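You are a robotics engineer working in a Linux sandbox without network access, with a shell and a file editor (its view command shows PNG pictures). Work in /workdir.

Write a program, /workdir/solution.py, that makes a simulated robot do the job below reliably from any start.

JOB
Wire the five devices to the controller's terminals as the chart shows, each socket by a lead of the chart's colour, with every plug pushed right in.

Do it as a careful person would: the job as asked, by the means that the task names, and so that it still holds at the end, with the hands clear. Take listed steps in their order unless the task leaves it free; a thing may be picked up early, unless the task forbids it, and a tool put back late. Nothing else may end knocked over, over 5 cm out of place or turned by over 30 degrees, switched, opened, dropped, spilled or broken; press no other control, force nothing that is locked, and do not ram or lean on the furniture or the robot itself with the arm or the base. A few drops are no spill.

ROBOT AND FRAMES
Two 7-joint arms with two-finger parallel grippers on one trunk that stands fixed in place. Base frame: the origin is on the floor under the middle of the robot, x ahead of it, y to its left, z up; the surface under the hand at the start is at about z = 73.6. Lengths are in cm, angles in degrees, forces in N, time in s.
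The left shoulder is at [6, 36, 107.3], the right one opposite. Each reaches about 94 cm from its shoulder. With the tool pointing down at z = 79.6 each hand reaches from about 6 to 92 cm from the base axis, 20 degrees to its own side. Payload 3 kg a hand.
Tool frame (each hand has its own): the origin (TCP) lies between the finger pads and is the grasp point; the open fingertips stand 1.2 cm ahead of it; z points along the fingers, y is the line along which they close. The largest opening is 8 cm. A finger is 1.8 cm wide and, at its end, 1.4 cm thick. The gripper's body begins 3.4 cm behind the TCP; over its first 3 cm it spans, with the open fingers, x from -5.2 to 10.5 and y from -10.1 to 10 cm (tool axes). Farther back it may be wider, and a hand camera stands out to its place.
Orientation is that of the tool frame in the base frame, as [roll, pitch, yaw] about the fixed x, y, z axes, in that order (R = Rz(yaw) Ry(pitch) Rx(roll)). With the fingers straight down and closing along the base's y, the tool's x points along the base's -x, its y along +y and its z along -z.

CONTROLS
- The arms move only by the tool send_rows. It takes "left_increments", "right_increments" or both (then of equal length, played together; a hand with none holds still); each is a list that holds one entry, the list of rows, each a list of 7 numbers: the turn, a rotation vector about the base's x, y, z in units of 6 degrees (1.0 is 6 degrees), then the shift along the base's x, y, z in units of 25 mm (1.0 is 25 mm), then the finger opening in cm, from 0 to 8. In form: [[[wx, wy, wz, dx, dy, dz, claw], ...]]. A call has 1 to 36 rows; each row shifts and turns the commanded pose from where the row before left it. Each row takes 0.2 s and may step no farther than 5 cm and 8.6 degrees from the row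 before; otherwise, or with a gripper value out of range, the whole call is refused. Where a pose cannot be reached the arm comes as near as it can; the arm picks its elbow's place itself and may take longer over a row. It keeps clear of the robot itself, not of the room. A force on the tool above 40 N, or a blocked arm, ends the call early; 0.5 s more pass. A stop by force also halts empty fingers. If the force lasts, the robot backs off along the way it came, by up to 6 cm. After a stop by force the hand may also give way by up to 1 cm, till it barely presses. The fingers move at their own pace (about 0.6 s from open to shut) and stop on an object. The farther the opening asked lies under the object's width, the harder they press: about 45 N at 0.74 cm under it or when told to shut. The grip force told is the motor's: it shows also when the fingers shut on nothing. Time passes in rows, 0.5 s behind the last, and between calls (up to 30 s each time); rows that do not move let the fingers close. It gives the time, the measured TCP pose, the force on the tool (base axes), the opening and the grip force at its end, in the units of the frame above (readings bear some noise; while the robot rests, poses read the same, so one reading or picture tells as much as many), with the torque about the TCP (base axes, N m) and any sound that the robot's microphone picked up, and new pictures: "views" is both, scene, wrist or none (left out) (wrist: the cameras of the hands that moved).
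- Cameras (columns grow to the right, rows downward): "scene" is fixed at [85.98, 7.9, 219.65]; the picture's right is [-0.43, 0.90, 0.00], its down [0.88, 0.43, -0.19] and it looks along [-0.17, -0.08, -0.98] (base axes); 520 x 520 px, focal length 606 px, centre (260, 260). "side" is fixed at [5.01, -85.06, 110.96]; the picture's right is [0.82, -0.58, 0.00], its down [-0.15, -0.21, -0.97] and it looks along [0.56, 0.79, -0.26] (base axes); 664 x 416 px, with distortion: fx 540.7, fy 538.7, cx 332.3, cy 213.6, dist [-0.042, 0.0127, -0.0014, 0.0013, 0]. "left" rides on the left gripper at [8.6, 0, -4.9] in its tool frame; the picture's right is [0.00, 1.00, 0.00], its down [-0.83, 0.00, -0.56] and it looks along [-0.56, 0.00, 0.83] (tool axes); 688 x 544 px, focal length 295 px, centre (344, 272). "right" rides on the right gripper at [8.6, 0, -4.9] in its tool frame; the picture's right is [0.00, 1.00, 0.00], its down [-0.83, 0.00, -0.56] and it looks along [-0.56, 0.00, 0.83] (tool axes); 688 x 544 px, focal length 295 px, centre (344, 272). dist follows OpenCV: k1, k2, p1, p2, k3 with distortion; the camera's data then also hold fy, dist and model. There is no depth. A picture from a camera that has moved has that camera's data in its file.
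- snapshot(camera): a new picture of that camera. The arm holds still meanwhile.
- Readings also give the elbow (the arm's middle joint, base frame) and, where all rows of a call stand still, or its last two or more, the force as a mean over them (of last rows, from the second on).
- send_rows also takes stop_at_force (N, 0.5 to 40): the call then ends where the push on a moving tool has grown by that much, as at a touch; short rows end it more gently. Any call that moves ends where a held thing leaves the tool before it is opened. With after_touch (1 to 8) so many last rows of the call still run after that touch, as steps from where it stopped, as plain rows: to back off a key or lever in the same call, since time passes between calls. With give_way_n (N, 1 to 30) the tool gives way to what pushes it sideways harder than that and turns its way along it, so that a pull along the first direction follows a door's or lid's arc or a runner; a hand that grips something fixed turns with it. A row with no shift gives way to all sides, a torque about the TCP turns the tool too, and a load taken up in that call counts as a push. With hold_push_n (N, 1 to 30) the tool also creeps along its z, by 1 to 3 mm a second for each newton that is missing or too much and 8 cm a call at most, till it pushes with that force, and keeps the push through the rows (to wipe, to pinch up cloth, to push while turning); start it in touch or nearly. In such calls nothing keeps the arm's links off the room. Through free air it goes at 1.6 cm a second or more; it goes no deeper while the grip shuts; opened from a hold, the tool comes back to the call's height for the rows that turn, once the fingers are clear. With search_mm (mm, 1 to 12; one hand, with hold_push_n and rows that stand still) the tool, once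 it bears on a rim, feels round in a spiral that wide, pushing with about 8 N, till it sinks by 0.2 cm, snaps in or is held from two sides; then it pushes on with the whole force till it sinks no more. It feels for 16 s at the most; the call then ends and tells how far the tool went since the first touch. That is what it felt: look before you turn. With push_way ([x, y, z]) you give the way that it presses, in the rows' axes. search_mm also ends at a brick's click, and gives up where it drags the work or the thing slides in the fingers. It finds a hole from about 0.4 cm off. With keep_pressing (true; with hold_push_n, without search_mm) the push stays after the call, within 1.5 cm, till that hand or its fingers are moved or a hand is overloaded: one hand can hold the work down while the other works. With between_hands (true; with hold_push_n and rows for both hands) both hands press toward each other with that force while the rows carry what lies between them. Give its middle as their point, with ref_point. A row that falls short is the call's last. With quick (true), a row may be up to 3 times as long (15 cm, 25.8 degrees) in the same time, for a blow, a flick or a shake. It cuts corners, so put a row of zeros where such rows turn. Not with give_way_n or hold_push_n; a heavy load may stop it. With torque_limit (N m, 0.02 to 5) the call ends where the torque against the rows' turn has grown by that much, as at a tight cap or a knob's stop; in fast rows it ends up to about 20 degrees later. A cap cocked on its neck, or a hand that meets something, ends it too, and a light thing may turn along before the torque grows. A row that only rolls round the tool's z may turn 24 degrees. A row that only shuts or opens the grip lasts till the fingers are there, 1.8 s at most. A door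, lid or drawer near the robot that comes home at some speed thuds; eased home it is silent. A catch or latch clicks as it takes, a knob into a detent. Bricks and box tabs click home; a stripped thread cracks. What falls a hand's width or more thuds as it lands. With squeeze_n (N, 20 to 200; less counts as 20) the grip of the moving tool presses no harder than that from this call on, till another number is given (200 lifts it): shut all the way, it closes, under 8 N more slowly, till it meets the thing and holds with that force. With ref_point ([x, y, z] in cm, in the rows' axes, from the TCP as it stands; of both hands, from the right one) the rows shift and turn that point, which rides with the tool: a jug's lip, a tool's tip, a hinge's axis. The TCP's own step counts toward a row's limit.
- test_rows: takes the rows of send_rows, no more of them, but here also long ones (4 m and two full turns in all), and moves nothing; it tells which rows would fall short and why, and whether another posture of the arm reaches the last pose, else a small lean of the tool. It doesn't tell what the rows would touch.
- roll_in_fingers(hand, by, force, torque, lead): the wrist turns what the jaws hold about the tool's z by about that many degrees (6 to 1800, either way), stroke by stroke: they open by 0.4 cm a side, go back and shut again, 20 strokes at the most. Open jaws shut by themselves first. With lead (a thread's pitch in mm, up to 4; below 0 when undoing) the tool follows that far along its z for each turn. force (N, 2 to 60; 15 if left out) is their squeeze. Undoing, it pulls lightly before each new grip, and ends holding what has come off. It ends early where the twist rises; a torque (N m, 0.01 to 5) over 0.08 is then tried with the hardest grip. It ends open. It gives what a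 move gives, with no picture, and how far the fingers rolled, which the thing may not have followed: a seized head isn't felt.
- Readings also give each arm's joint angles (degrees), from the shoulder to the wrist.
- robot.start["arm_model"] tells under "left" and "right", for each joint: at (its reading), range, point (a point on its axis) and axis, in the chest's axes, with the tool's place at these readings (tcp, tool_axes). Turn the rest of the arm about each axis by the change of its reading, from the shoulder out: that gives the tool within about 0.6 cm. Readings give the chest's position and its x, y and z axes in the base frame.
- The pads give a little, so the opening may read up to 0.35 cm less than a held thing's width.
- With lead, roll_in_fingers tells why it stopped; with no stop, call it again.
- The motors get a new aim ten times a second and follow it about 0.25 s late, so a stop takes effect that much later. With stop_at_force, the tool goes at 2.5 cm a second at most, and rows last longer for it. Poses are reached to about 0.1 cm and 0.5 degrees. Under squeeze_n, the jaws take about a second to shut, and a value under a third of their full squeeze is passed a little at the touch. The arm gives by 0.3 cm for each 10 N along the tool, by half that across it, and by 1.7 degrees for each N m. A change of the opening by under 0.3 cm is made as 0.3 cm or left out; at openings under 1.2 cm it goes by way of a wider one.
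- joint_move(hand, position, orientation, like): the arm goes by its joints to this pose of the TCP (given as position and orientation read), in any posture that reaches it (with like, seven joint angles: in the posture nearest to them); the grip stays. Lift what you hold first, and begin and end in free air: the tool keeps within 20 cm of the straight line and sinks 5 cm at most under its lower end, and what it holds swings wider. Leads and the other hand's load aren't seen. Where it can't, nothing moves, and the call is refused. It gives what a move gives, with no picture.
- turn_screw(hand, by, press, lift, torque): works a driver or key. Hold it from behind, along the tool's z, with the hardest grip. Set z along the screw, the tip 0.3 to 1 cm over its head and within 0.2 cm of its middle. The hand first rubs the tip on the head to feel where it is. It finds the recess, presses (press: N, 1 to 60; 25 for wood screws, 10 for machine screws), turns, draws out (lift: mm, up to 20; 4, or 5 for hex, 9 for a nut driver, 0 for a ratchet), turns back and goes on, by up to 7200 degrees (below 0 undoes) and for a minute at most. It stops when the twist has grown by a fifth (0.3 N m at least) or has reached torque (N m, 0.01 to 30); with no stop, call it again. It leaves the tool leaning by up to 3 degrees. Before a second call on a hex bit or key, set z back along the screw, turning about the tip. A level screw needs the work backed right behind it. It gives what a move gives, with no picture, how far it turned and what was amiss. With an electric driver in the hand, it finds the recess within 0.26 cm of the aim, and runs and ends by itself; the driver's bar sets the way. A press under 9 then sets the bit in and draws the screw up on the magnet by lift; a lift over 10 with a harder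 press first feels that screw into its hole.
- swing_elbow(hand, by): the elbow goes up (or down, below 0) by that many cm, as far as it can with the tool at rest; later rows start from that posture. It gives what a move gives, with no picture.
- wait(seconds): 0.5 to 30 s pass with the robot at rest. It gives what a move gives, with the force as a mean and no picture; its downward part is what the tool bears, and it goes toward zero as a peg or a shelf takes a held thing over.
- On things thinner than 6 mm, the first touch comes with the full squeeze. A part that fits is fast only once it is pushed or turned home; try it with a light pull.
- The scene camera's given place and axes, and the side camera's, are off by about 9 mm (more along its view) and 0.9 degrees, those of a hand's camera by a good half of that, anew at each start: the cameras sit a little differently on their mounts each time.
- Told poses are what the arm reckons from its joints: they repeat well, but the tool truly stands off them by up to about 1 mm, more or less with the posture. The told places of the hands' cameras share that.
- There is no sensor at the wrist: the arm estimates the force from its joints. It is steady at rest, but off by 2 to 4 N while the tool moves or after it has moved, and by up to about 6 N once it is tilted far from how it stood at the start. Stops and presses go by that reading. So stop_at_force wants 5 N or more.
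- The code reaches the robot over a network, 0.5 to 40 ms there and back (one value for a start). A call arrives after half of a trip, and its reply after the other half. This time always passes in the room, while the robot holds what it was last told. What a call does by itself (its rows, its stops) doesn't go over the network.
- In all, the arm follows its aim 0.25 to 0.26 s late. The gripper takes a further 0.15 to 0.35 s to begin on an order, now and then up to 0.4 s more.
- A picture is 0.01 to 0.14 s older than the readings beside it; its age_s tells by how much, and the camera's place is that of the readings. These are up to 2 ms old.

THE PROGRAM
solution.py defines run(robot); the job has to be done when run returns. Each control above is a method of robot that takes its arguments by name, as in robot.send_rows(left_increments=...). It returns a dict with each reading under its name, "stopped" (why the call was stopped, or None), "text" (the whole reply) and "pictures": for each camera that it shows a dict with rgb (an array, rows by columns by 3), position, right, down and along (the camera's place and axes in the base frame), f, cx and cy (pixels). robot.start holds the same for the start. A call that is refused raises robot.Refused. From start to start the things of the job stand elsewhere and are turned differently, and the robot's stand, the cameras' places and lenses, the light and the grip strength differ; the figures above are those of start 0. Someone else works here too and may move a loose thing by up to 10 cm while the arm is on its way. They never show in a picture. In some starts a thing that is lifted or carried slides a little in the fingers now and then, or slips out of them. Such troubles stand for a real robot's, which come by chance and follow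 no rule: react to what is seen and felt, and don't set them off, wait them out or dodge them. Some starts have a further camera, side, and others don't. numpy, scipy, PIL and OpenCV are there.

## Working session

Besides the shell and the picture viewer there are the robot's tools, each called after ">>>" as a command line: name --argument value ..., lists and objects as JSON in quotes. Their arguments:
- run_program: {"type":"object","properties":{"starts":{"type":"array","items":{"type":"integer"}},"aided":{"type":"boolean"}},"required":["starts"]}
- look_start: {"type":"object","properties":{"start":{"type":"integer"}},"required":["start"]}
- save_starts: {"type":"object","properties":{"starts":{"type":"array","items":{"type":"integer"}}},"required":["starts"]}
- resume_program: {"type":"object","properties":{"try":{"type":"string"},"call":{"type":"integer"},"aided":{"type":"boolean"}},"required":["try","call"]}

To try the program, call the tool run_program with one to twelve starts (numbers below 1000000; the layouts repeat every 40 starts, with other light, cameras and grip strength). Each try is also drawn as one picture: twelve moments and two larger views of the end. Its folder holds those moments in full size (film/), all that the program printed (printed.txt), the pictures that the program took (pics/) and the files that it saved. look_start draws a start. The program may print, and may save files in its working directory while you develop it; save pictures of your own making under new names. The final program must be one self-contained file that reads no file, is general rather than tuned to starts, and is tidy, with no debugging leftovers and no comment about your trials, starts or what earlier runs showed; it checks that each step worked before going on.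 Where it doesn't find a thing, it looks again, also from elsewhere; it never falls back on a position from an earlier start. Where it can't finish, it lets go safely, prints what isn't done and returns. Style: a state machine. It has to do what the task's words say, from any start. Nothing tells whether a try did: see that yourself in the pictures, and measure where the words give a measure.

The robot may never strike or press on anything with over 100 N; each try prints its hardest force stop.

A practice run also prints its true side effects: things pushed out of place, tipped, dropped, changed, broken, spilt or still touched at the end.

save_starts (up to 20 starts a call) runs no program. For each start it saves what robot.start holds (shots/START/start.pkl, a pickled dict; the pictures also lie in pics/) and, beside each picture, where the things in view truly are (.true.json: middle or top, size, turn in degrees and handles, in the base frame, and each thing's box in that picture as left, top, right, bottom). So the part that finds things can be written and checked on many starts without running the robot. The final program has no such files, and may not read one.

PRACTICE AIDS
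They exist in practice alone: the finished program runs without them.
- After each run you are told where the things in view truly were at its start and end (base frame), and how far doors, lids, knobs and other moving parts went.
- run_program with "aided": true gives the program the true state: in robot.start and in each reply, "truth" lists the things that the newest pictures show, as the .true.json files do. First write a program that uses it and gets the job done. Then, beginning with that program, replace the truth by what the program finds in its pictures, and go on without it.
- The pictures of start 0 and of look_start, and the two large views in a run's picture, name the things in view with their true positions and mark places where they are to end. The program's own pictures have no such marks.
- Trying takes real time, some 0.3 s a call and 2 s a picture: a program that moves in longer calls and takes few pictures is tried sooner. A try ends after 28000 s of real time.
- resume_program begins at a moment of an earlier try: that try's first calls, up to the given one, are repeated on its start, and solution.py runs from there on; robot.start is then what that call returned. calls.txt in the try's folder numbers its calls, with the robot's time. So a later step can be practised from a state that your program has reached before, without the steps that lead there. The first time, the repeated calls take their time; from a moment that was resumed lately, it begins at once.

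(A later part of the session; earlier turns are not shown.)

```bash
cd /workdir; python3 - <<'E'
import cv2,numpy as np,pickle,scipy
print(cv2.__version__,np.__version__,scipy.__version__)
ims=[]
for i in [1,3,5,9]:
    a=cv2.imread(f'shots/{i}/pics/000_left.png')
    h,w=a.shape[:2]
    ims.append(cv2.resize(a[int(h*.6):,int(w*.1):int(w*.9)],(1650,654),interpolation=cv2.INTER_CUBIC))
cv2.imwrite('tmp/a.png',np.vstack(ims[:2]))
for i in range(28):
    d=pickle.load(open(f'shots/{i}/start.pkl','rb'))
    print(i,d['left_position'],d['right_position'],d['left_orientation'],d['chest position'],{c:(p['rgb'].shape[:2],p['f'],'dist' in p) for c,p in d['pictures'].items()})
E
python3 -c "import torch" ; python3 -c "import sklearn"; python3 -c "import mujoco"; python3 -c "import skimage"; python3 -c "import matplotlib"; python3 -c "import numba"
```

```text
4.12.0 2.3.5 1.16.1
0 [56.18, 15.37, 108.59] [53.98, -32.25, 107.7] [-180.0, 0.0, 180.0] [0.0, -0.01, 107.3] {'scene': ((520, 520), 606.4, False), 'right': ((544, 688), 294.7, False), 'left': ((544, 688), 294.7, False), 'side': ((416, 664), 540.7, True)}
1 [55.79, 27.63, 106.31] [52.93, -11.41, 106.99] [-180.0, 0.0, 180.0] [0.0, 0.0, 107.31] {'scene': ((520, 520), 714.3, False), 'right': ((544, 688), 294.7, False), 'left': ((544, 688), 294.7, False), 'side': ((416, 664), 435.1, True)}
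2 [45.74, 28.39, 113.36] [61.88, -15.5, 110.97] [-180.0, 0.0, 180.0] [-0.01, 0.01, 107.31] {'scene': ((520, 520), 714.3, False), 'right': ((544, 688), 294.7, False), 'left': ((544, 688), 294.7, False), 'side': ((416, 664), 540.7, True)}
3 [49.78, 39.81, 109.64] [64.15, -14.11, 110.23] [-180.0, 0.0, -180.0] [0.02, 0.01, 107.29] {'scene': ((520, 520), 489.6, False), 'right': ((544, 688), 294.7, False), 'left': ((544, 688), 294.7, False), 'side': ((416, 664), 505.7, True)}
4 [55.46, 15.41, 106.45] [50.35, -21.99, 111.91] [180.0, 0.1, 179.9] [0.0, 0.01, 107.32] {'scene': ((520, 520), 670.8, False), 'right': ((544, 688), 294.7, False), 'left': ((544, 688), 294.7, False), 'side': ((416, 664), 540.7, True)}
5 [64.07, 22.08, 111.07] [51.32, -23.93, 113.11] [180.0, 0.0, 180.0] [0.0, 0.01, 107.28] {'scene': ((520, 520), 537.7, False), 'right': ((544, 688), 294.7, False), 'left': ((544, 688), 294.7, False), 'side': ((416, 664), 448.3, True)}
6 [55.04, 19.76, 112.55] [61.29, -25.1, 103.47] [-180.0, 0.0, 180.0] [-0.0, -0.0, 107.3] {'scene': ((520, 520), 501.8, False), 'right': ((544, 688), 294.7, False), 'left': ((544, 688), 294.7, False), 'side': ((416, 664), 491.6, True)}
7 [50.57, 24.36, 116.01] [67.12, -17.92, 110.75] [-180.0, 0.1, -180.0] [0.01, -0.0, 107.31] {'scene': ((520, 520), 647.5, False), 'right': ((544, 688), 294.7, False), 'left': ((544, 688), 294.7, False), 'side': ((416, 664), 540.7, True)}
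8 [51.14, 11.71, 111.01] [47.55, -27.01, 111.61] [180.0, 0.0, -180.0] [0.0, 0.01, 107.3] {'scene': ((520, 520), 471.8, False), 'right': ((544, 688), 294.7, False), 'left': ((544, 688), 294.7, False), 'side': ((416, 664), 540.7, True)}
9 [53.99, 28.87, 111.82] [61.42, -18.25, 109.14] [180.0, 0.0, -180.0] [0.02, -0.01, 107.3] {'scene': ((520, 520), 543.7, False), 'right': ((544, 688), 294.7, False), 'left': ((544, 688), 294.7, False), 'side': ((416, 664), 509.8, True)}
10 [40.68, 5.53, 110.64] [55.58, -34.87, 106.85] [180.0, 0.0, 180.0] [-0.01, -0.0, 107.31] {'scene': ((520, 520), 550.6, False), 'right': ((544, 688), 294.7, False), 'left': ((544, 688), 294.7, False), 'side': ((416, 664), 540.7, True)}
11 [41.82, 35.82, 112.8] [51.26, -3.05, 102.26] [180.0, 0.0, 180.0] [-0.0, -0.01, 107.3] {'scene': ((520, 520), 639.2, False), 'right': ((544, 688), 294.7, False), 'left': ((544, 688), 294.7, False), 'side': ((416, 664), 501.0, True)}
12 [49.11, 26.33, 111.27] [59.84, -13.28, 108.45] [-180.0, 0.0, 179.9] [-0.0, 0.01, 107.28] {'scene': ((520, 520), 714.3, False), 'right': ((544, 688), 294.7, False), 'left': ((544, 688), 294.7, False), 'side': ((416, 664), 501.5, True)}
13 [48.28, 37.79, 114.07] [61.66, -16.13, 111.76] [-180.0, 0.1, 180.0] [-0.0, 0.01, 107.28] {'scene': ((520, 520), 561.6, False), 'right': ((544, 688), 294.7, False), 'left': ((544, 688), 294.7, False), 'side': ((416, 664), 506.0, True)}
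14 [33.34, 3.74, 112.23] [46.93, -37.75, 110.66] [180.0, 0.0, -180.0] [-0.0, -0.0, 107.29] {'scene': ((520, 520), 621.1, False), 'right': ((544, 688), 294.7, False), 'left': ((544, 688), 294.7, False), 'side': ((416, 664), 494.4, True)}
15 [45.32, 31.11, 105.04] [56.16, -14.49, 110.76] [-180.0, 0.0, -180.0] [-0.02, 0.02, 107.3] {'scene': ((520, 520), 714.3, False), 'right': ((544, 688), 294.7, False), 'left': ((544, 688), 294.7, False), 'side': ((416, 664), 540.7, True)}
16 [43.94, 29.98, 114.35] [62.44, -13.96, 111.01] [180.0, 0.0, 180.0] [0.01, 0.03, 107.3] {'scene': ((520, 520), 565.3, False), 'right': ((544, 688), 294.7, False), 'left': ((544, 688), 294.7, False), 'side': ((416, 664), 540.7, True)}
17 [50.63, 28.83, 112.56] [50.63, -17.95, 113.24] [-180.0, 0.0, -179.9] [0.01, -0.01, 107.3] {'scene': ((520, 520), 565.4, False), 'right': ((544, 688), 294.7, False), 'left': ((544, 688), 294.7, False), 'side': ((416, 664), 382.2, True)}
18 [49.37, 21.34, 106.43] [51.04, -27.86, 111.44] [180.0, 0.0, 180.0] [0.01, -0.0, 107.3] {'scene': ((520, 520), 498.5, False), 'right': ((544, 688), 294.7, False), 'left': ((544, 688), 294.7, False), 'side': ((416, 664), 512.6, True)}
19 [61.74, 31.13, 111.92] [57.13, -14.43, 112.2] [-180.0, 0.1, 179.9] [0.01, 0.01, 107.3] {'scene': ((520, 520), 612.5, False), 'right': ((544, 688), 294.7, False), 'left': ((544, 688), 294.7, False), 'side': ((416, 664), 540.7, True)}
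20 [40.66, 41.02, 113.05] [48.5, -1.38, 108.84] [-179.9, 0.2, 179.9] [0.0, 0.0, 107.27] {'scene': ((520, 520), 714.3, False), 'right': ((544, 688), 294.7, False), 'left': ((544, 688), 294.7, False), 'side': ((416, 664), 389.3, True)}
21 [47.34, 29.98, 111.3] [50.3, -15.27, 104.16] [180.0, 0.1, 179.9] [0.0, -0.01, 107.3] {'scene': ((520, 520), 656.0, False), 'right': ((544, 688), 294.7, False), 'left': ((544, 688), 294.7, False), 'side': ((416, 664), 461.5, True)}
22 [58.25, 30.25, 113.54] [60.3, -30.94, 107.86] [-180.0, 0.1, 179.9] [-0.0, 0.01, 107.3] {'scene': ((520, 520), 714.3, False), 'right': ((544, 688), 294.7, False), 'left': ((544, 688), 294.7, False), 'side': ((416, 664), 465.4, True)}
23 [56.74, 11.98, 112.25] [51.08, -29.27, 106.55] [-180.0, 0.0, -180.0] [0.01, 0.0, 107.3] {'scene': ((520, 520), 533.6, False), 'right': ((544, 688), 294.7, False), 'left': ((544, 688), 294.7, False), 'side': ((416, 664), 540.7, True)}
24 [54.39, 30.46, 112.55] [61.86, -20.35, 105.33] [-180.0, 0.0, -180.0] [-0.01, -0.01, 107.31] {'scene': ((520, 520), 650.3, False), 'right': ((544, 688), 294.7, False), 'left': ((544, 688), 294.7, False), 'side': ((416, 664), 540.7, True)}
25 [45.66, 23.65, 106.75] [53.31, -21.01, 112.43] [179.9, 0.0, 179.9] [0.0, 0.01, 107.31] {'scene': ((520, 520), 544.8, False), 'right': ((544, 688), 294.7, False), 'left': ((544, 688), 294.7, False), 'side': ((416, 664), 410.5, True)}
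26 [48.94, 19.43, 108.08] [64.63, -21.91, 111.89] [180.0, 0.0, 179.9] [0.0, 0.01, 107.32] {'scene': ((520, 520), 631.9, False), 'right': ((544, 688), 294.7, False), 'left': ((544, 688), 294.7, False), 'side': ((416, 664), 512.2, True)}
27 [55.6, 13.07, 110.29] [50.44, -26.85, 110.2] [-180.0, 0.0, 179.9] [-0.0, 0.0, 107.28] {'scene': ((520, 520), 554.3, False), 'right': ((544, 688), 294.7, False), 'left': ((544, 688), 294.7, False), 'side': ((416, 664), 540.7, True)}Traceback (most recent call last):
  File "<string>", line 1, in <module>
    import torch
ModuleNotFoundError: No module named 'torch'
Traceback (most recent call last):
  File "<string>", line 1, in <module>
    import sklearn
ModuleNotFoundError: No module named 'sklearn'
Traceback (most recent call last):
  File "<string>", line 1, in <module>
    import skimage
ModuleNotFoundError: No module named 'skimage'
Traceback (most recent call last):
  File "<string>", line 1, in <module>
    import matplotlib
ModuleNotFoundError: No module named 'matplotlib'
Traceback (most recent call last):
  File "<string>", line 1, in <module>
    import numba
ModuleNotFoundError: No module named 'numba'
```

View /workdir/tmp/a.png

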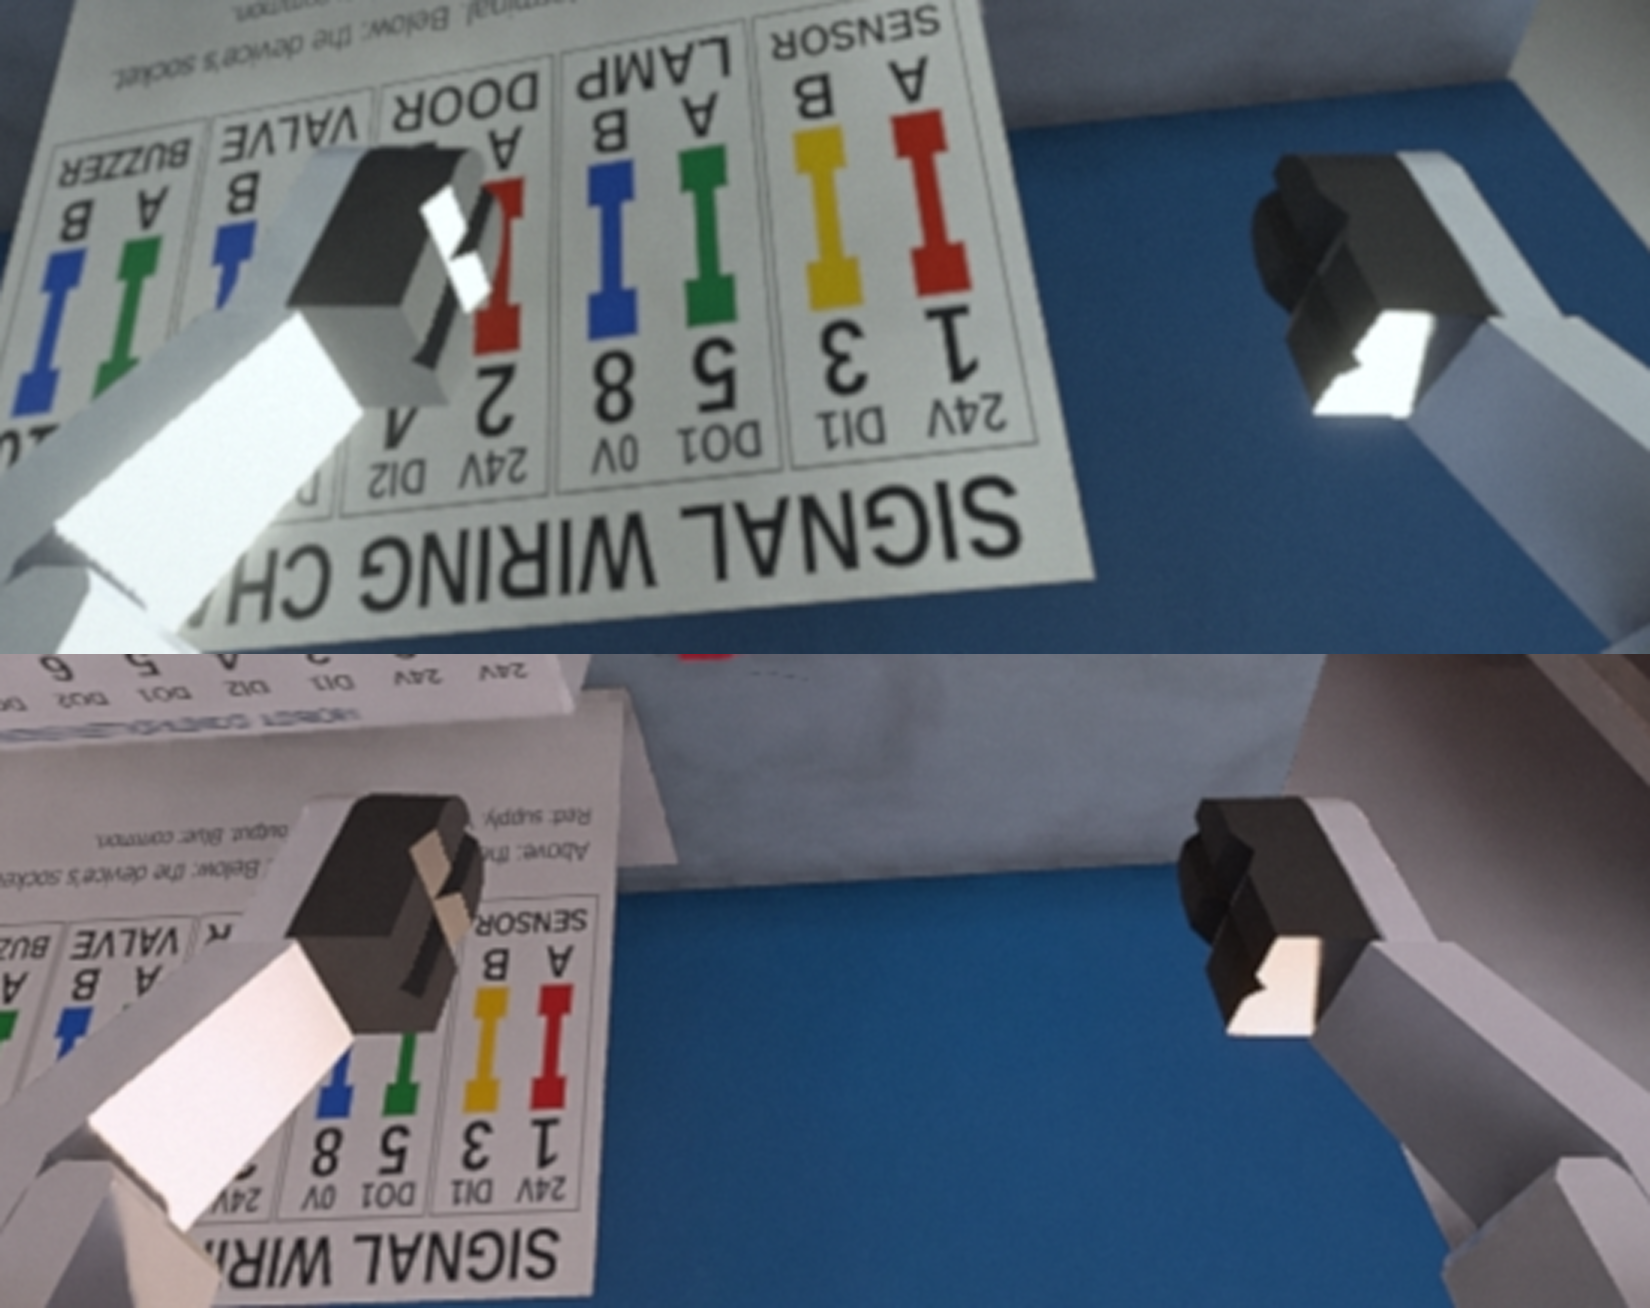

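```bash
cd /workdir; mkdir -p dev; cat > dev/base0.py <<'E'
import time, pickle, math
import numpy as np, cv2
from scipy.spatial.transform import Rotation as Rot

def rot(axis, deg):
    return Rot.from_euler(axis, deg, degrees=True).as_matrix()
DOWN = np.diag([-1., 1., -1.])
def tool(yaw=0, tilt=0):
    return rot('z', yaw) @ rot('y', -tilt) @ DOWN

class Rig:
    def __init__(s, robot):
        s.r = robot; s.last = robot.start; s.n = 0
        s.claw = {h: robot.start[h + '_width'] for h in ('left', 'right')}
    def pose(s, h):
        return np.array(s.last[h + '_position']), Rot.from_euler('xyz', s.last[h + '_orientation'], degrees=True).as_matrix()
    def rows(s, h, rows, **k):
        t = time.time()
        s.last = s.r.send_rows(**{h + '_increments': [rows]}, **k)
        L = s.last
        print('rows', h, len(rows), 'real %.1f' % (time.time() - t), 'clock', L['clock'], L[h + '_position'], L[h + '_orientation'], 'F', L[h + '_force'], 'w', L[h + '_width'], L[h + '_finger_force'], L['stopped'])
        return L
    def go(s, h, p=None, R=None, claw=None, step=4., turn=8., n=None, **k):
        p0, R0 = s.pose(h)
        p = p0 if p is None else np.array(p, float); R = R0 if R is None else R
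        if claw is not None: s.claw[h] = claw
        w = np.degrees(Rot.from_matrix(R @ R0.T).as_rotvec()); d = p - p0
        n = n or max(1, math.ceil(np.linalg.norm(d) / step), math.ceil(np.linalg.norm(w) / turn))
        row = [*map(float, w / n / 6), *map(float, d / n / 2.5), s.claw[h]]
        return s.rows(h, [row] * n, **k)
    def snap(s, cam, tag=''):
        t = time.time()
        r = s.r.snapshot(camera=cam)
        s.n += 1
        d = dict(r); d['state'] = {k: v for k, v in s.last.items() if k != 'pictures'}
        pickle.dump(d, open('s%03d_%s%s.pkl' % (s.n, cam, tag), 'wb'))
        print('snap', s.n, cam, 'real %.1f' % (time.time() - t))
        return r
E
cat dev/base0.py > solution.py; cat >> solution.py <<'E'

def run(robot):
    g = Rig(robot)
    g.go('right', [45, -45, 105], tool())
    print(g.last['text'])
    g.go('left', [55, -7, 95], tool(0, 0), claw=2.5)
    r = g.snap('left'); print(r['text']); print(r.keys()); print(r.get('truth'))
    g.go('left', [55, -7, 90], tool(0, 20))
    r = g.snap('left'); print(r.get('truth'))
    g.go('left', [57, 2, 85], tool(0, 20))
    r = g.snap('left'); print(r.get('truth'))
    g.go('left', [57, -16, 85], tool(0, 20))
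    r = g.snap('left')
    g.go('left', [58, -7, 78], tool(0, 0), claw=1.3)
    r = g.snap('left'); print(r.get('truth'))
    g.snap('side')
    g.go('left', [58, 2, 78], tool(0, 0), claw=0)
    r = g.snap('left')
    g.go('left', [50, 5, 100], tool(0, 0), claw=1.3)
    g.go('right', [50, -22, 108], tool(90, 56), claw=8)
    r = g.snap('right')
    g.go('left', [50, 5, 100], tool(-90, 0), claw=1.3)
    r = g.snap('right')
    t=time.time(); r=robot.wait(seconds=5); print(r['text'], time.time()-t)
    t=time.time(); r=robot.test_rows(left_increments=[[[0,0,-20,0,0,0,2]]]); print(r, time.time()-t)
E
```

```text
(no output)
```

>>> run_program --starts '[0]' --aided true

```text
start 0: the program ran to its end; ended at 25 s after 21 calls; force stops 0; side effects: none; picture: runs/003_start0/film.png
truly, at the start (base frame, cm): red patch lead middle [48.2, 14.8, 73.9]; red plug middle [48.6, 4.9, 74.3], turned 120.0 degrees; red plug middle [51.9, 5.6, 74.3], turned 153.0 degrees; red patch lead middle [82.3, 28.0, 73.9]; red plug middle [80.7, 18.8, 74.3], turned -173.0 degrees; red plug middle [84.3, 17.7, 74.3], turned 157.0 degrees; yellow patch lead middle [53.1, 27.3, 73.9]; yellow plug middle [52.4, 18.3, 74.3], turned -165.0 degrees; yellow plug middle [54.3, 16.8, 74.3], turned 162.0 degrees; yellow patch lead middle [42.3, -31.0, 73.9]; yellow plug middle [42.7, -19.9, 74.3], turned 153.0 degrees; yellow plug middle [43.1, -23.8, 74.8], turned 112.0 degrees; green patch lead middle [61.5, 35.8, 73.9]; green plug middle [57.6, 26.8, 74.3], turned -8.0 degrees; green plug middle [61.9, 25.5, 74.3], turned 165.0 degrees; green patch lead middle [54.9, -36.4, 73.9]
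truly, at the end (base frame, cm): red patch lead middle [48.2, 14.8, 73.9]; red plug middle [48.6, 4.9, 74.3], turned 120.0 degrees; red plug middle [51.9, 5.6, 74.3], turned 153.0 degrees; red patch lead middle [82.3, 28.0, 73.9]; red plug middle [80.7, 18.8, 74.3], turned -173.0 degrees; red plug middle [84.3, 17.7, 74.3], turned 157.0 degrees; yellow patch lead middle [53.1, 27.3, 73.9]; yellow plug middle [52.4, 18.3, 74.3], turned -165.0 degrees; yellow plug middle [54.3, 16.8, 74.3], turned 162.0 degrees; yellow patch lead middle [42.3, -31.0, 73.9]; yellow plug middle [42.7, -19.9, 74.3], turned 153.0 degrees; yellow plug middle [43.1, -23.8, 74.8], turned 112.0 degrees; green patch lead middle [61.5, 35.8, 73.9]; green plug middle [57.6, 26.8, 74.3], turned -8.0 degrees; green plug middle [61.9, 25.5, 74.3], turned 165.0 degrees; green patch lead middle [54.9, -36.4, 73.9]
, 0.0, 1.0]] 2.1886236667633057
{'stopped': None, 'text': 'every row is in reach', 'every row is in reach': '', 'truth': [{'name': 'red patch lead', 'centre': [48.2, 14.8, 73.9], 'corners': [[48.0, 7.5, 74.3], [51.4, 8.1, 74.3], [47.8, 21.0, 73.8], [45.8, 20.4, 73.8]], 'top_z': 74.3}, {'name': 'red plug', 'centre': [48.6, 4.9, 74.3], 'size': [1.3, 1.3, 5.7], 'yaw': 120.0, 'tilt': 90, 'foot_top_z': [73.6, 74.9]}, {'name': 'red plug', 'centre': [51.9, 5.6, 74.3], 'size': [1.3, 1.3, 5.7], 'yaw': 153.0, 'tilt': 90, 'foot_top_z': [73.6, 74.9]}, {'name': 'red patch lead', 'centre': [82.3, 28.0, 73.9], 'corners': [[80.3, 21.4, 74.3], [84.1, 20.3, 74.3], [84.0, 33.8, 73.8], [81.5, 33.9, 73.8]], 'top_z': 74.3}, {'name': 'red plug', 'centre': [80.7, 18.8, 74.3], 'size': [1.3, 1.3, 5.7], 'yaw': -173.0, 'tilt': 90, 'foot_top_z': [73.6, 74.9]}, {'name': 'red plug', 'centre': [84.3, 17.7, 74.3], 'size': [1.3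, 1.3, 5.7], 'yaw': 157.0, 'tilt': 90, 'foot_top_z': [73.6, 74.9]}, {'name': 'yellow patch lead', 'centre': [53.1, 27.3, 73.9], 'corners': [[51.9, 20.9, 74.3], [54.3, 19.4, 74.3], [55.0, 33.2, 73.8], [52.2, 33.4, 73.8]], 'top_z': 74.3}, {'name': 'yellow plug', 'centre': [52.4, 18.3, 74.3], 'size': [1.3, 1.3, 5.7], 'yaw': -165.0, 'tilt': 90, 'foot_top_z': [73.6, 74.9]}, {'name': 'yellow plug', 'centre': [54.3, 16.8, 74.3], 'size': [1.3, 1.3, 5.7], 'yaw': 162.0, 'tilt': 90, 'foot_top_z': [73.6, 74.9]}, {'name': 'yellow patch lead', 'centre': [42.3, -31.0, 73.9], 'corners': [[42.3, -36.6, 73.8], [44.3, -26.1, 74.5], [42.1, -22.5, 74.3], [39.4, -35.8, 73.8]], 'top_z': 74.5}, {'name': 'yellow plug', 'centre': [42.7, -19.9, 74.3], 'size': [1.3, 1.3, 5.7], 'yaw': 153.0, 'tilt': 90, 'foot_top_z': [73.6, 74.9]}, {'name': 'yellow plug', 'centre': [43.1, -23.8, 74.8], 'size': [1.3, 1.3, 5.7], 'yaw': 112.0, 'tilt': 96, 'foot_top_z': [73.8, 75.7]}, {'name': 'green patch lead', 'centre': [61.5, 35.8, 73.9], 'corners': [[62.5, 28.1, 74.3], [64.0, 41.3, 73.8], [61.2, 41.6, 73.8], [57.9, 29.4, 74.3]], 'top_z': 74.3}, {'name': 'green plug', 'centre': [57.6, 26.8, 74.3], 'size': [1.3, 1.3, 5.7], 'yaw': -8.0, 'tilt': 90, 'foot_top_z': [73.6, 74.9]}, {'name': 'green plug', 'centre': [61.9, 25.5, 74.3], 'size': [1.3, 1.3, 5.7], 'yaw': 165.0, 'tilt': 90, 'foot_top_z': [73.6, 74.9]}, {'name': 'green patch lead', 'centre': [54.9, -36.4, 73.9], 'corners': [[53.5, -42.7, 73.8], [55.8, -42.5, 73.8], [56.6, -29.0, 74.3], [53.3, -29.6, 74.3]], 'top_z': 74.3}], 'pictures': {}} 0.17558836936950684
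```

```bash
cd /workdir; ls -R runs/003_start0 | head -70; cut -c1-330 runs/003_start0/printed.txt; cat runs/003_start0/calls.txt | cut -c1-200
```

```text
runs/003_start0:
calls.txt
film
film.png
pics
printed.txt
s001_left.pkl
s002_left.pkl
s003_left.pkl
s004_left.pkl
s005_left.pkl
s006_side.pkl
s007_left.pkl
s008_right.pkl
s009_right.pkl
solution.py

runs/003_start0/film:
00_0s.png
01_0s.png
02_6s.png
03_6s.png
04_11s.png
05_11s.png
06_17s.png
07_17s.png
08_25s.png
09_25s.png
10_25s.png
11_25s.png

runs/003_start0/pics:
000_left.json
000_left.png
000_right.json
000_right.png
000_scene.json
000_scene.png
000_side.json
000_side.png
003_left.json
003_left.png
005_left.json
005_left.png
008_left.json
008_left.png
010_left.json
010_left.png
012_left.json
012_left.png
013_side.json
013_side.png
016_left.json
016_left.png
020_right.json
020_right.png
022_right.json
022_right.png
rows right 4 real 0.6 clock 1.4 [45.01, -45.0, 104.98] [179.8, 0.2, 180.0] F [-0.1, -0.3, -0.7] w 8.0 0.0 None
clock: 1.4
left_position: [56.19, 15.39, 108.59]
left_orientation: [-180.0, 0.0, 180.0]
left_force: [0.8, 2.1, 0.0]
left_ft_torque: [-0.21, 0.07, 0.02]
left_width: 8.0
left_finger_force: 0.0
left_joint angles: [16.1, -1.5, 6.2, 118.0, 0.2, 63.4, 22.2]
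left_elbow: [12.89, 33.1, 139.1]
right_position: [45.01, -45.0, 104.98]
right_orientation: [179.8, 0.2, 180.0]
right_force: [-0.1, -0.3, -0.7]
right_ft_torque: [0.05, 0.08, 0.07]
right_width: 8.0
right_finger_force: 0.0
right_joint angles: [-6.7, -24.6, -6.2, 147.2, -2.8, 57.2, -10.8]
right_elbow: [0.19, -36.21, 139.38]
right joints allow a turn about the tool's z of: [180.0, -240.0]
chest position: [0.01, 0.01, 107.3]
chest axes: [[1.0, -0.0001, -0.0001], [0.0001, 1.0, -0.0002], [0.0001, 0.0002, 1.0]]
rows left 7 real 0.8 clock 3.3 [55.03, -7.06, 94.96] [179.7, -0.1, -179.8] F [2.1, 1.7, -1.5] w 2.46 0.0 None
snap 1 left real 0.5
taken
dict_keys(['stopped', 'text', 'taken', 'truth', 'pictures'])
[{'name': 'red patch lead', 'centre': [48.2, 14.8, 73.9], 'corners': [[48.0, 7.5, 74.3], [51.4, 8.1, 74.3], [47.8, 21.0, 73.8], [45.8, 20.4, 73.8]], 'top_z': 74.3}, {'name': 'red plug', 'centre': [48.6, 4.9, 74.3], 'size': [1.3, 1.3, 5.7], 'yaw': 120.0, 'tilt': 90, 'foot_top_z': [73.6, 74.9]}, {'name': 'red plug', 'centre': [51.
rows left 3 real 0.6 clock 4.4 [54.96, -6.95, 90.04] [-179.7, 19.8, 179.9] F [0.9, 1.3, -1.2] w 2.46 0.0 None
snap 2 left real 0.5
[{'name': 'red patch lead', 'centre': [48.2, 14.8, 73.9], 'corners': [[48.0, 7.5, 74.3], [51.4, 8.1, 74.3], [47.8, 21.0, 73.8], [45.8, 20.4, 73.8]], 'top_z': 74.3}, {'name': 'red plug', 'centre': [48.6, 4.9, 74.3], 'size': [1.3, 1.3, 5.7], 'yaw': 120.0, 'tilt': 90, 'foot_top_z': [73.6, 74.9]}, {'name': 'red plug', 'centre': [51.
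rows left 3 real 0.5 clock 5.6 [57.04, 1.97, 85.03] [-179.8, 20.3, 179.8] F [0.8, -1.6, -1.6] w 2.46 0.1 None
snap 3 left real 0.5
[{'name': 'red patch lead', 'centre': [48.2, 14.8, 73.9], 'corners': [[48.0, 7.5, 74.3], [51.4, 8.1, 74.3], [47.8, 21.0, 73.8], [45.8, 20.4, 73.8]], 'top_z': 74.3}, {'name': 'red plug', 'centre': [48.6, 4.9, 74.3], 'size': [1.3, 1.3, 5.7], 'yaw': 120.0, 'tilt': 90, 'foot_top_z': [73.6, 74.9]}, {'name': 'red plug', 'centre': [51.
rows left 5 real 1.1 clock 7.9 [57.03, -15.89, 84.99] [179.8, 20.0, 179.9] F [-1.0, -0.5, -1.5] w 2.46 0.1 None
snap 4 left real 0.6
rows left 3 real 0.6 clock 9.1 [57.9, -7.1, 78.01] [179.9, 0.1, 179.9] F [1.2, -0.4, 0.2] w 1.26 0.0 None
snap 5 left real 0.4
[{'name': 'red patch lead', 'centre': [48.2, 14.8, 73.9], 'corners': [[48.0, 7.5, 74.3], [51.4, 8.1, 74.3], [47.8, 21.0, 73.8], [45.8, 20.4, 73.8]], 'top_z': 74.3}, {'name': 'red plug', 'centre': [48.6, 4.9, 74.3], 'size': [1.3, 1.3, 5.7], 'yaw': 120.0, 'tilt': 90, 'foot_top_z': [73.6, 74.9]}, {'name': 'red plug', 'centre': [51.
snap 6 side real 0.5
rows left 3 real 0.9 clock 11.0 [58.02, 1.86, 77.97] [179.7, 0.1, 180.0] F [1.0, 0.3, -1.4] w 0.0 35.0 None
snap 7 left real 0.5
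rows left 6 real 1.1 clock 13.5 [50.06, 5.1, 99.99] [-180.0, -0.4, 180.0] F [0.2, 1.3, 0.7] w 1.3 0.0 None
rows right 13 real 1.4 clock 16.6 [49.98, -21.95, 107.97] [-179.9, 55.9, -89.8] F [0.0, -0.4, 0.0] w 8.0 0.0 None
snap 8 right real 1.0
rows left 12 real 1.3 clock 19.6 [49.99, 4.96, 99.98] [-179.8, 0.1, 90.2] F [0.6, 0.0, -1.1] w 1.3 0.0 None
snap 9 right real 0.6
clock: 25.1
left_position: [49.99, 4.96, 99.98]
left_orientation: [-179.8, 0.1, 90.5]
left_force: [0.6, 0.0, -1.0]
left_mean force: [0.55, 0.02, -1.0]
left_ft_torque: [0.04, -0.02, -0.25]
left_width: 1.3
left_finger_force: 0.0
left_joint angles: [13.8, 3.4, 21.5, 125.7, -1.3, 51.2, -53.4]
left_elbow: [14.62, 30.82, 138.41]
right_position: [49.96, -22.03, 107.99]
right_orientation: [179.9, 56.0, -90.1]
right_force: [0.2, 0.0, -0.3]
right_mean force: [0.21, 0.08, -0.22]
right_ft_torque: [0.04, 0.09, 0.16]
right_width: 8.0
right_finger_force: 0.0
right_joint angles: [44.6, -18.5, -42.3, 141.3, 51.8, 61.1, -116.4]
right_elbow: [6.91, -42.9, 139.21]
chest position: [0.0, -0.01, 107.3]
chest axes: [[1.0, 0.0, 0.0], [0.0, 1.0, 0.0], [0.0, 0.0, 1.0]] 2.1886236667633057
{'stopped': None, 'text': 'every row is in reach', 'every row is in reach': '', 'truth': [{'name': 'red patch lead', 'centre': [48.2, 14.8, 73.9], 'corners': [[48.0, 7.5, 74.3], [51.4, 8.1, 74.3], [47.8, 21.0, 73.8], [45.8, 20.4, 73.8]], 'top_z': 74.3}, {'name': 'red plug', 'centre': [48.6, 4.9, 74.3], 'size': [1.3, 1.3, 5.7], '
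1 1.4 s send_rows
2 3.3 s send_rows
3 3.3 s snapshot
4 4.4 s send_rows
5 4.5 s snapshot
6 5.6 s send_rows
7 5.6 s snapshot
8 7.9 s send_rows
9 7.9 s snapshot
10 9.1 s send_rows
11 9.1 s snapshot
12 9.1 s snapshot
13 11.0 s send_rows
14 11.0 s snapshot
15 13.5 s send_rows
16 16.6 s send_rows
17 16.6 s snapshot
18 19.6 s send_rows
19 19.6 s snapshot
20 25.1 s wait
21 25.1 s test_rows
```

View /workdir/runs/003_start0/film.png

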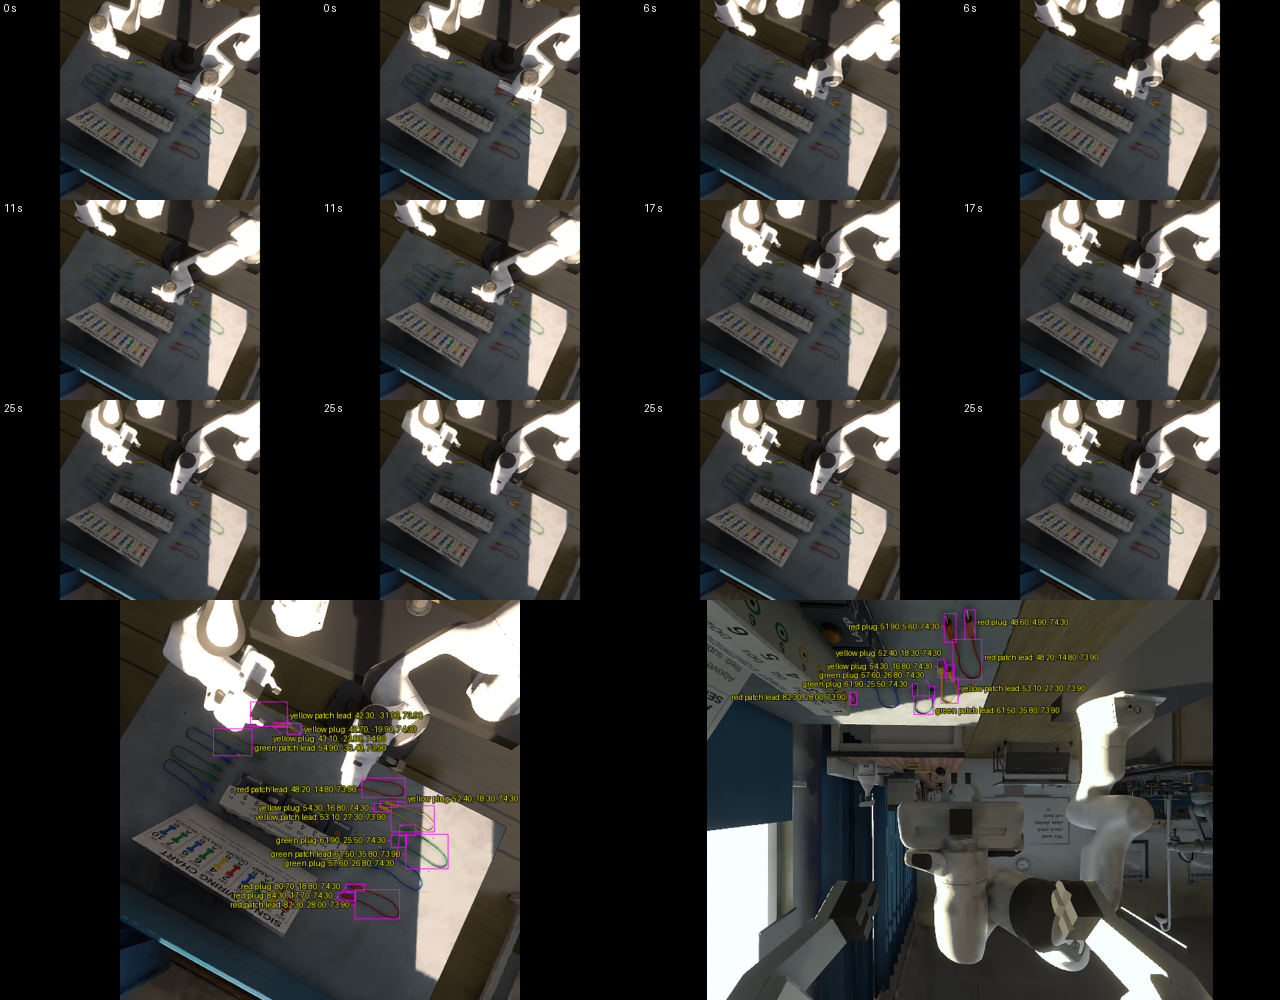

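```bash
cd /workdir; cat > dev/mont.py <<'E'
import sys,cv2,numpy as np
def mont(files,out,cols=2,scale=1.4,flip=True):
    ims=[]
    for f in files:
        a=cv2.imread(f) if isinstance(f,str) else f
        if flip and isinstance(f,str) and ('left' in f or 'right' in f): a=a[::-1,::-1]
        a=cv2.resize(np.ascontiguousarray(a),None,fx=scale,fy=scale,interpolation=cv2.INTER_CUBIC if scale>1 else cv2.INTER_AREA)
        if isinstance(f,str): cv2.putText(a,f.split('/')[-1],(5,20),0,0.6,(255,0,255),2)
        ims.append(a)
    H=max(i.shape[0] for i in ims);W=max(i.shape[1] for i in ims)
    rows=-(-len(ims)//cols)
    o=np.zeros((rows*H,cols*W,3),np.uint8)
    for k,i in enumerate(ims): o[k//cols*H:k//cols*H+i.shape[0],k%cols*W:k%cols*W+i.shape[1]]=i
    cv2.imwrite(out,o)
if __name__=='__main__':
    mont(sys.argv[4:],sys.argv[1],int(sys.argv[2]),float(sys.argv[3]))
E
P=runs/003_start0/pics; python3 dev/mont.py tmp/a.png 2 1.4 $P/003_left.png $P/005_left.png $P/008_left.png $P/012_left.png;  python3 dev/mont.py tmp/b.png 2 1.4 $P/013_side.png $P/016_left.png $P/020_right.png $P/022_right.png
```

```text
(no output)
```

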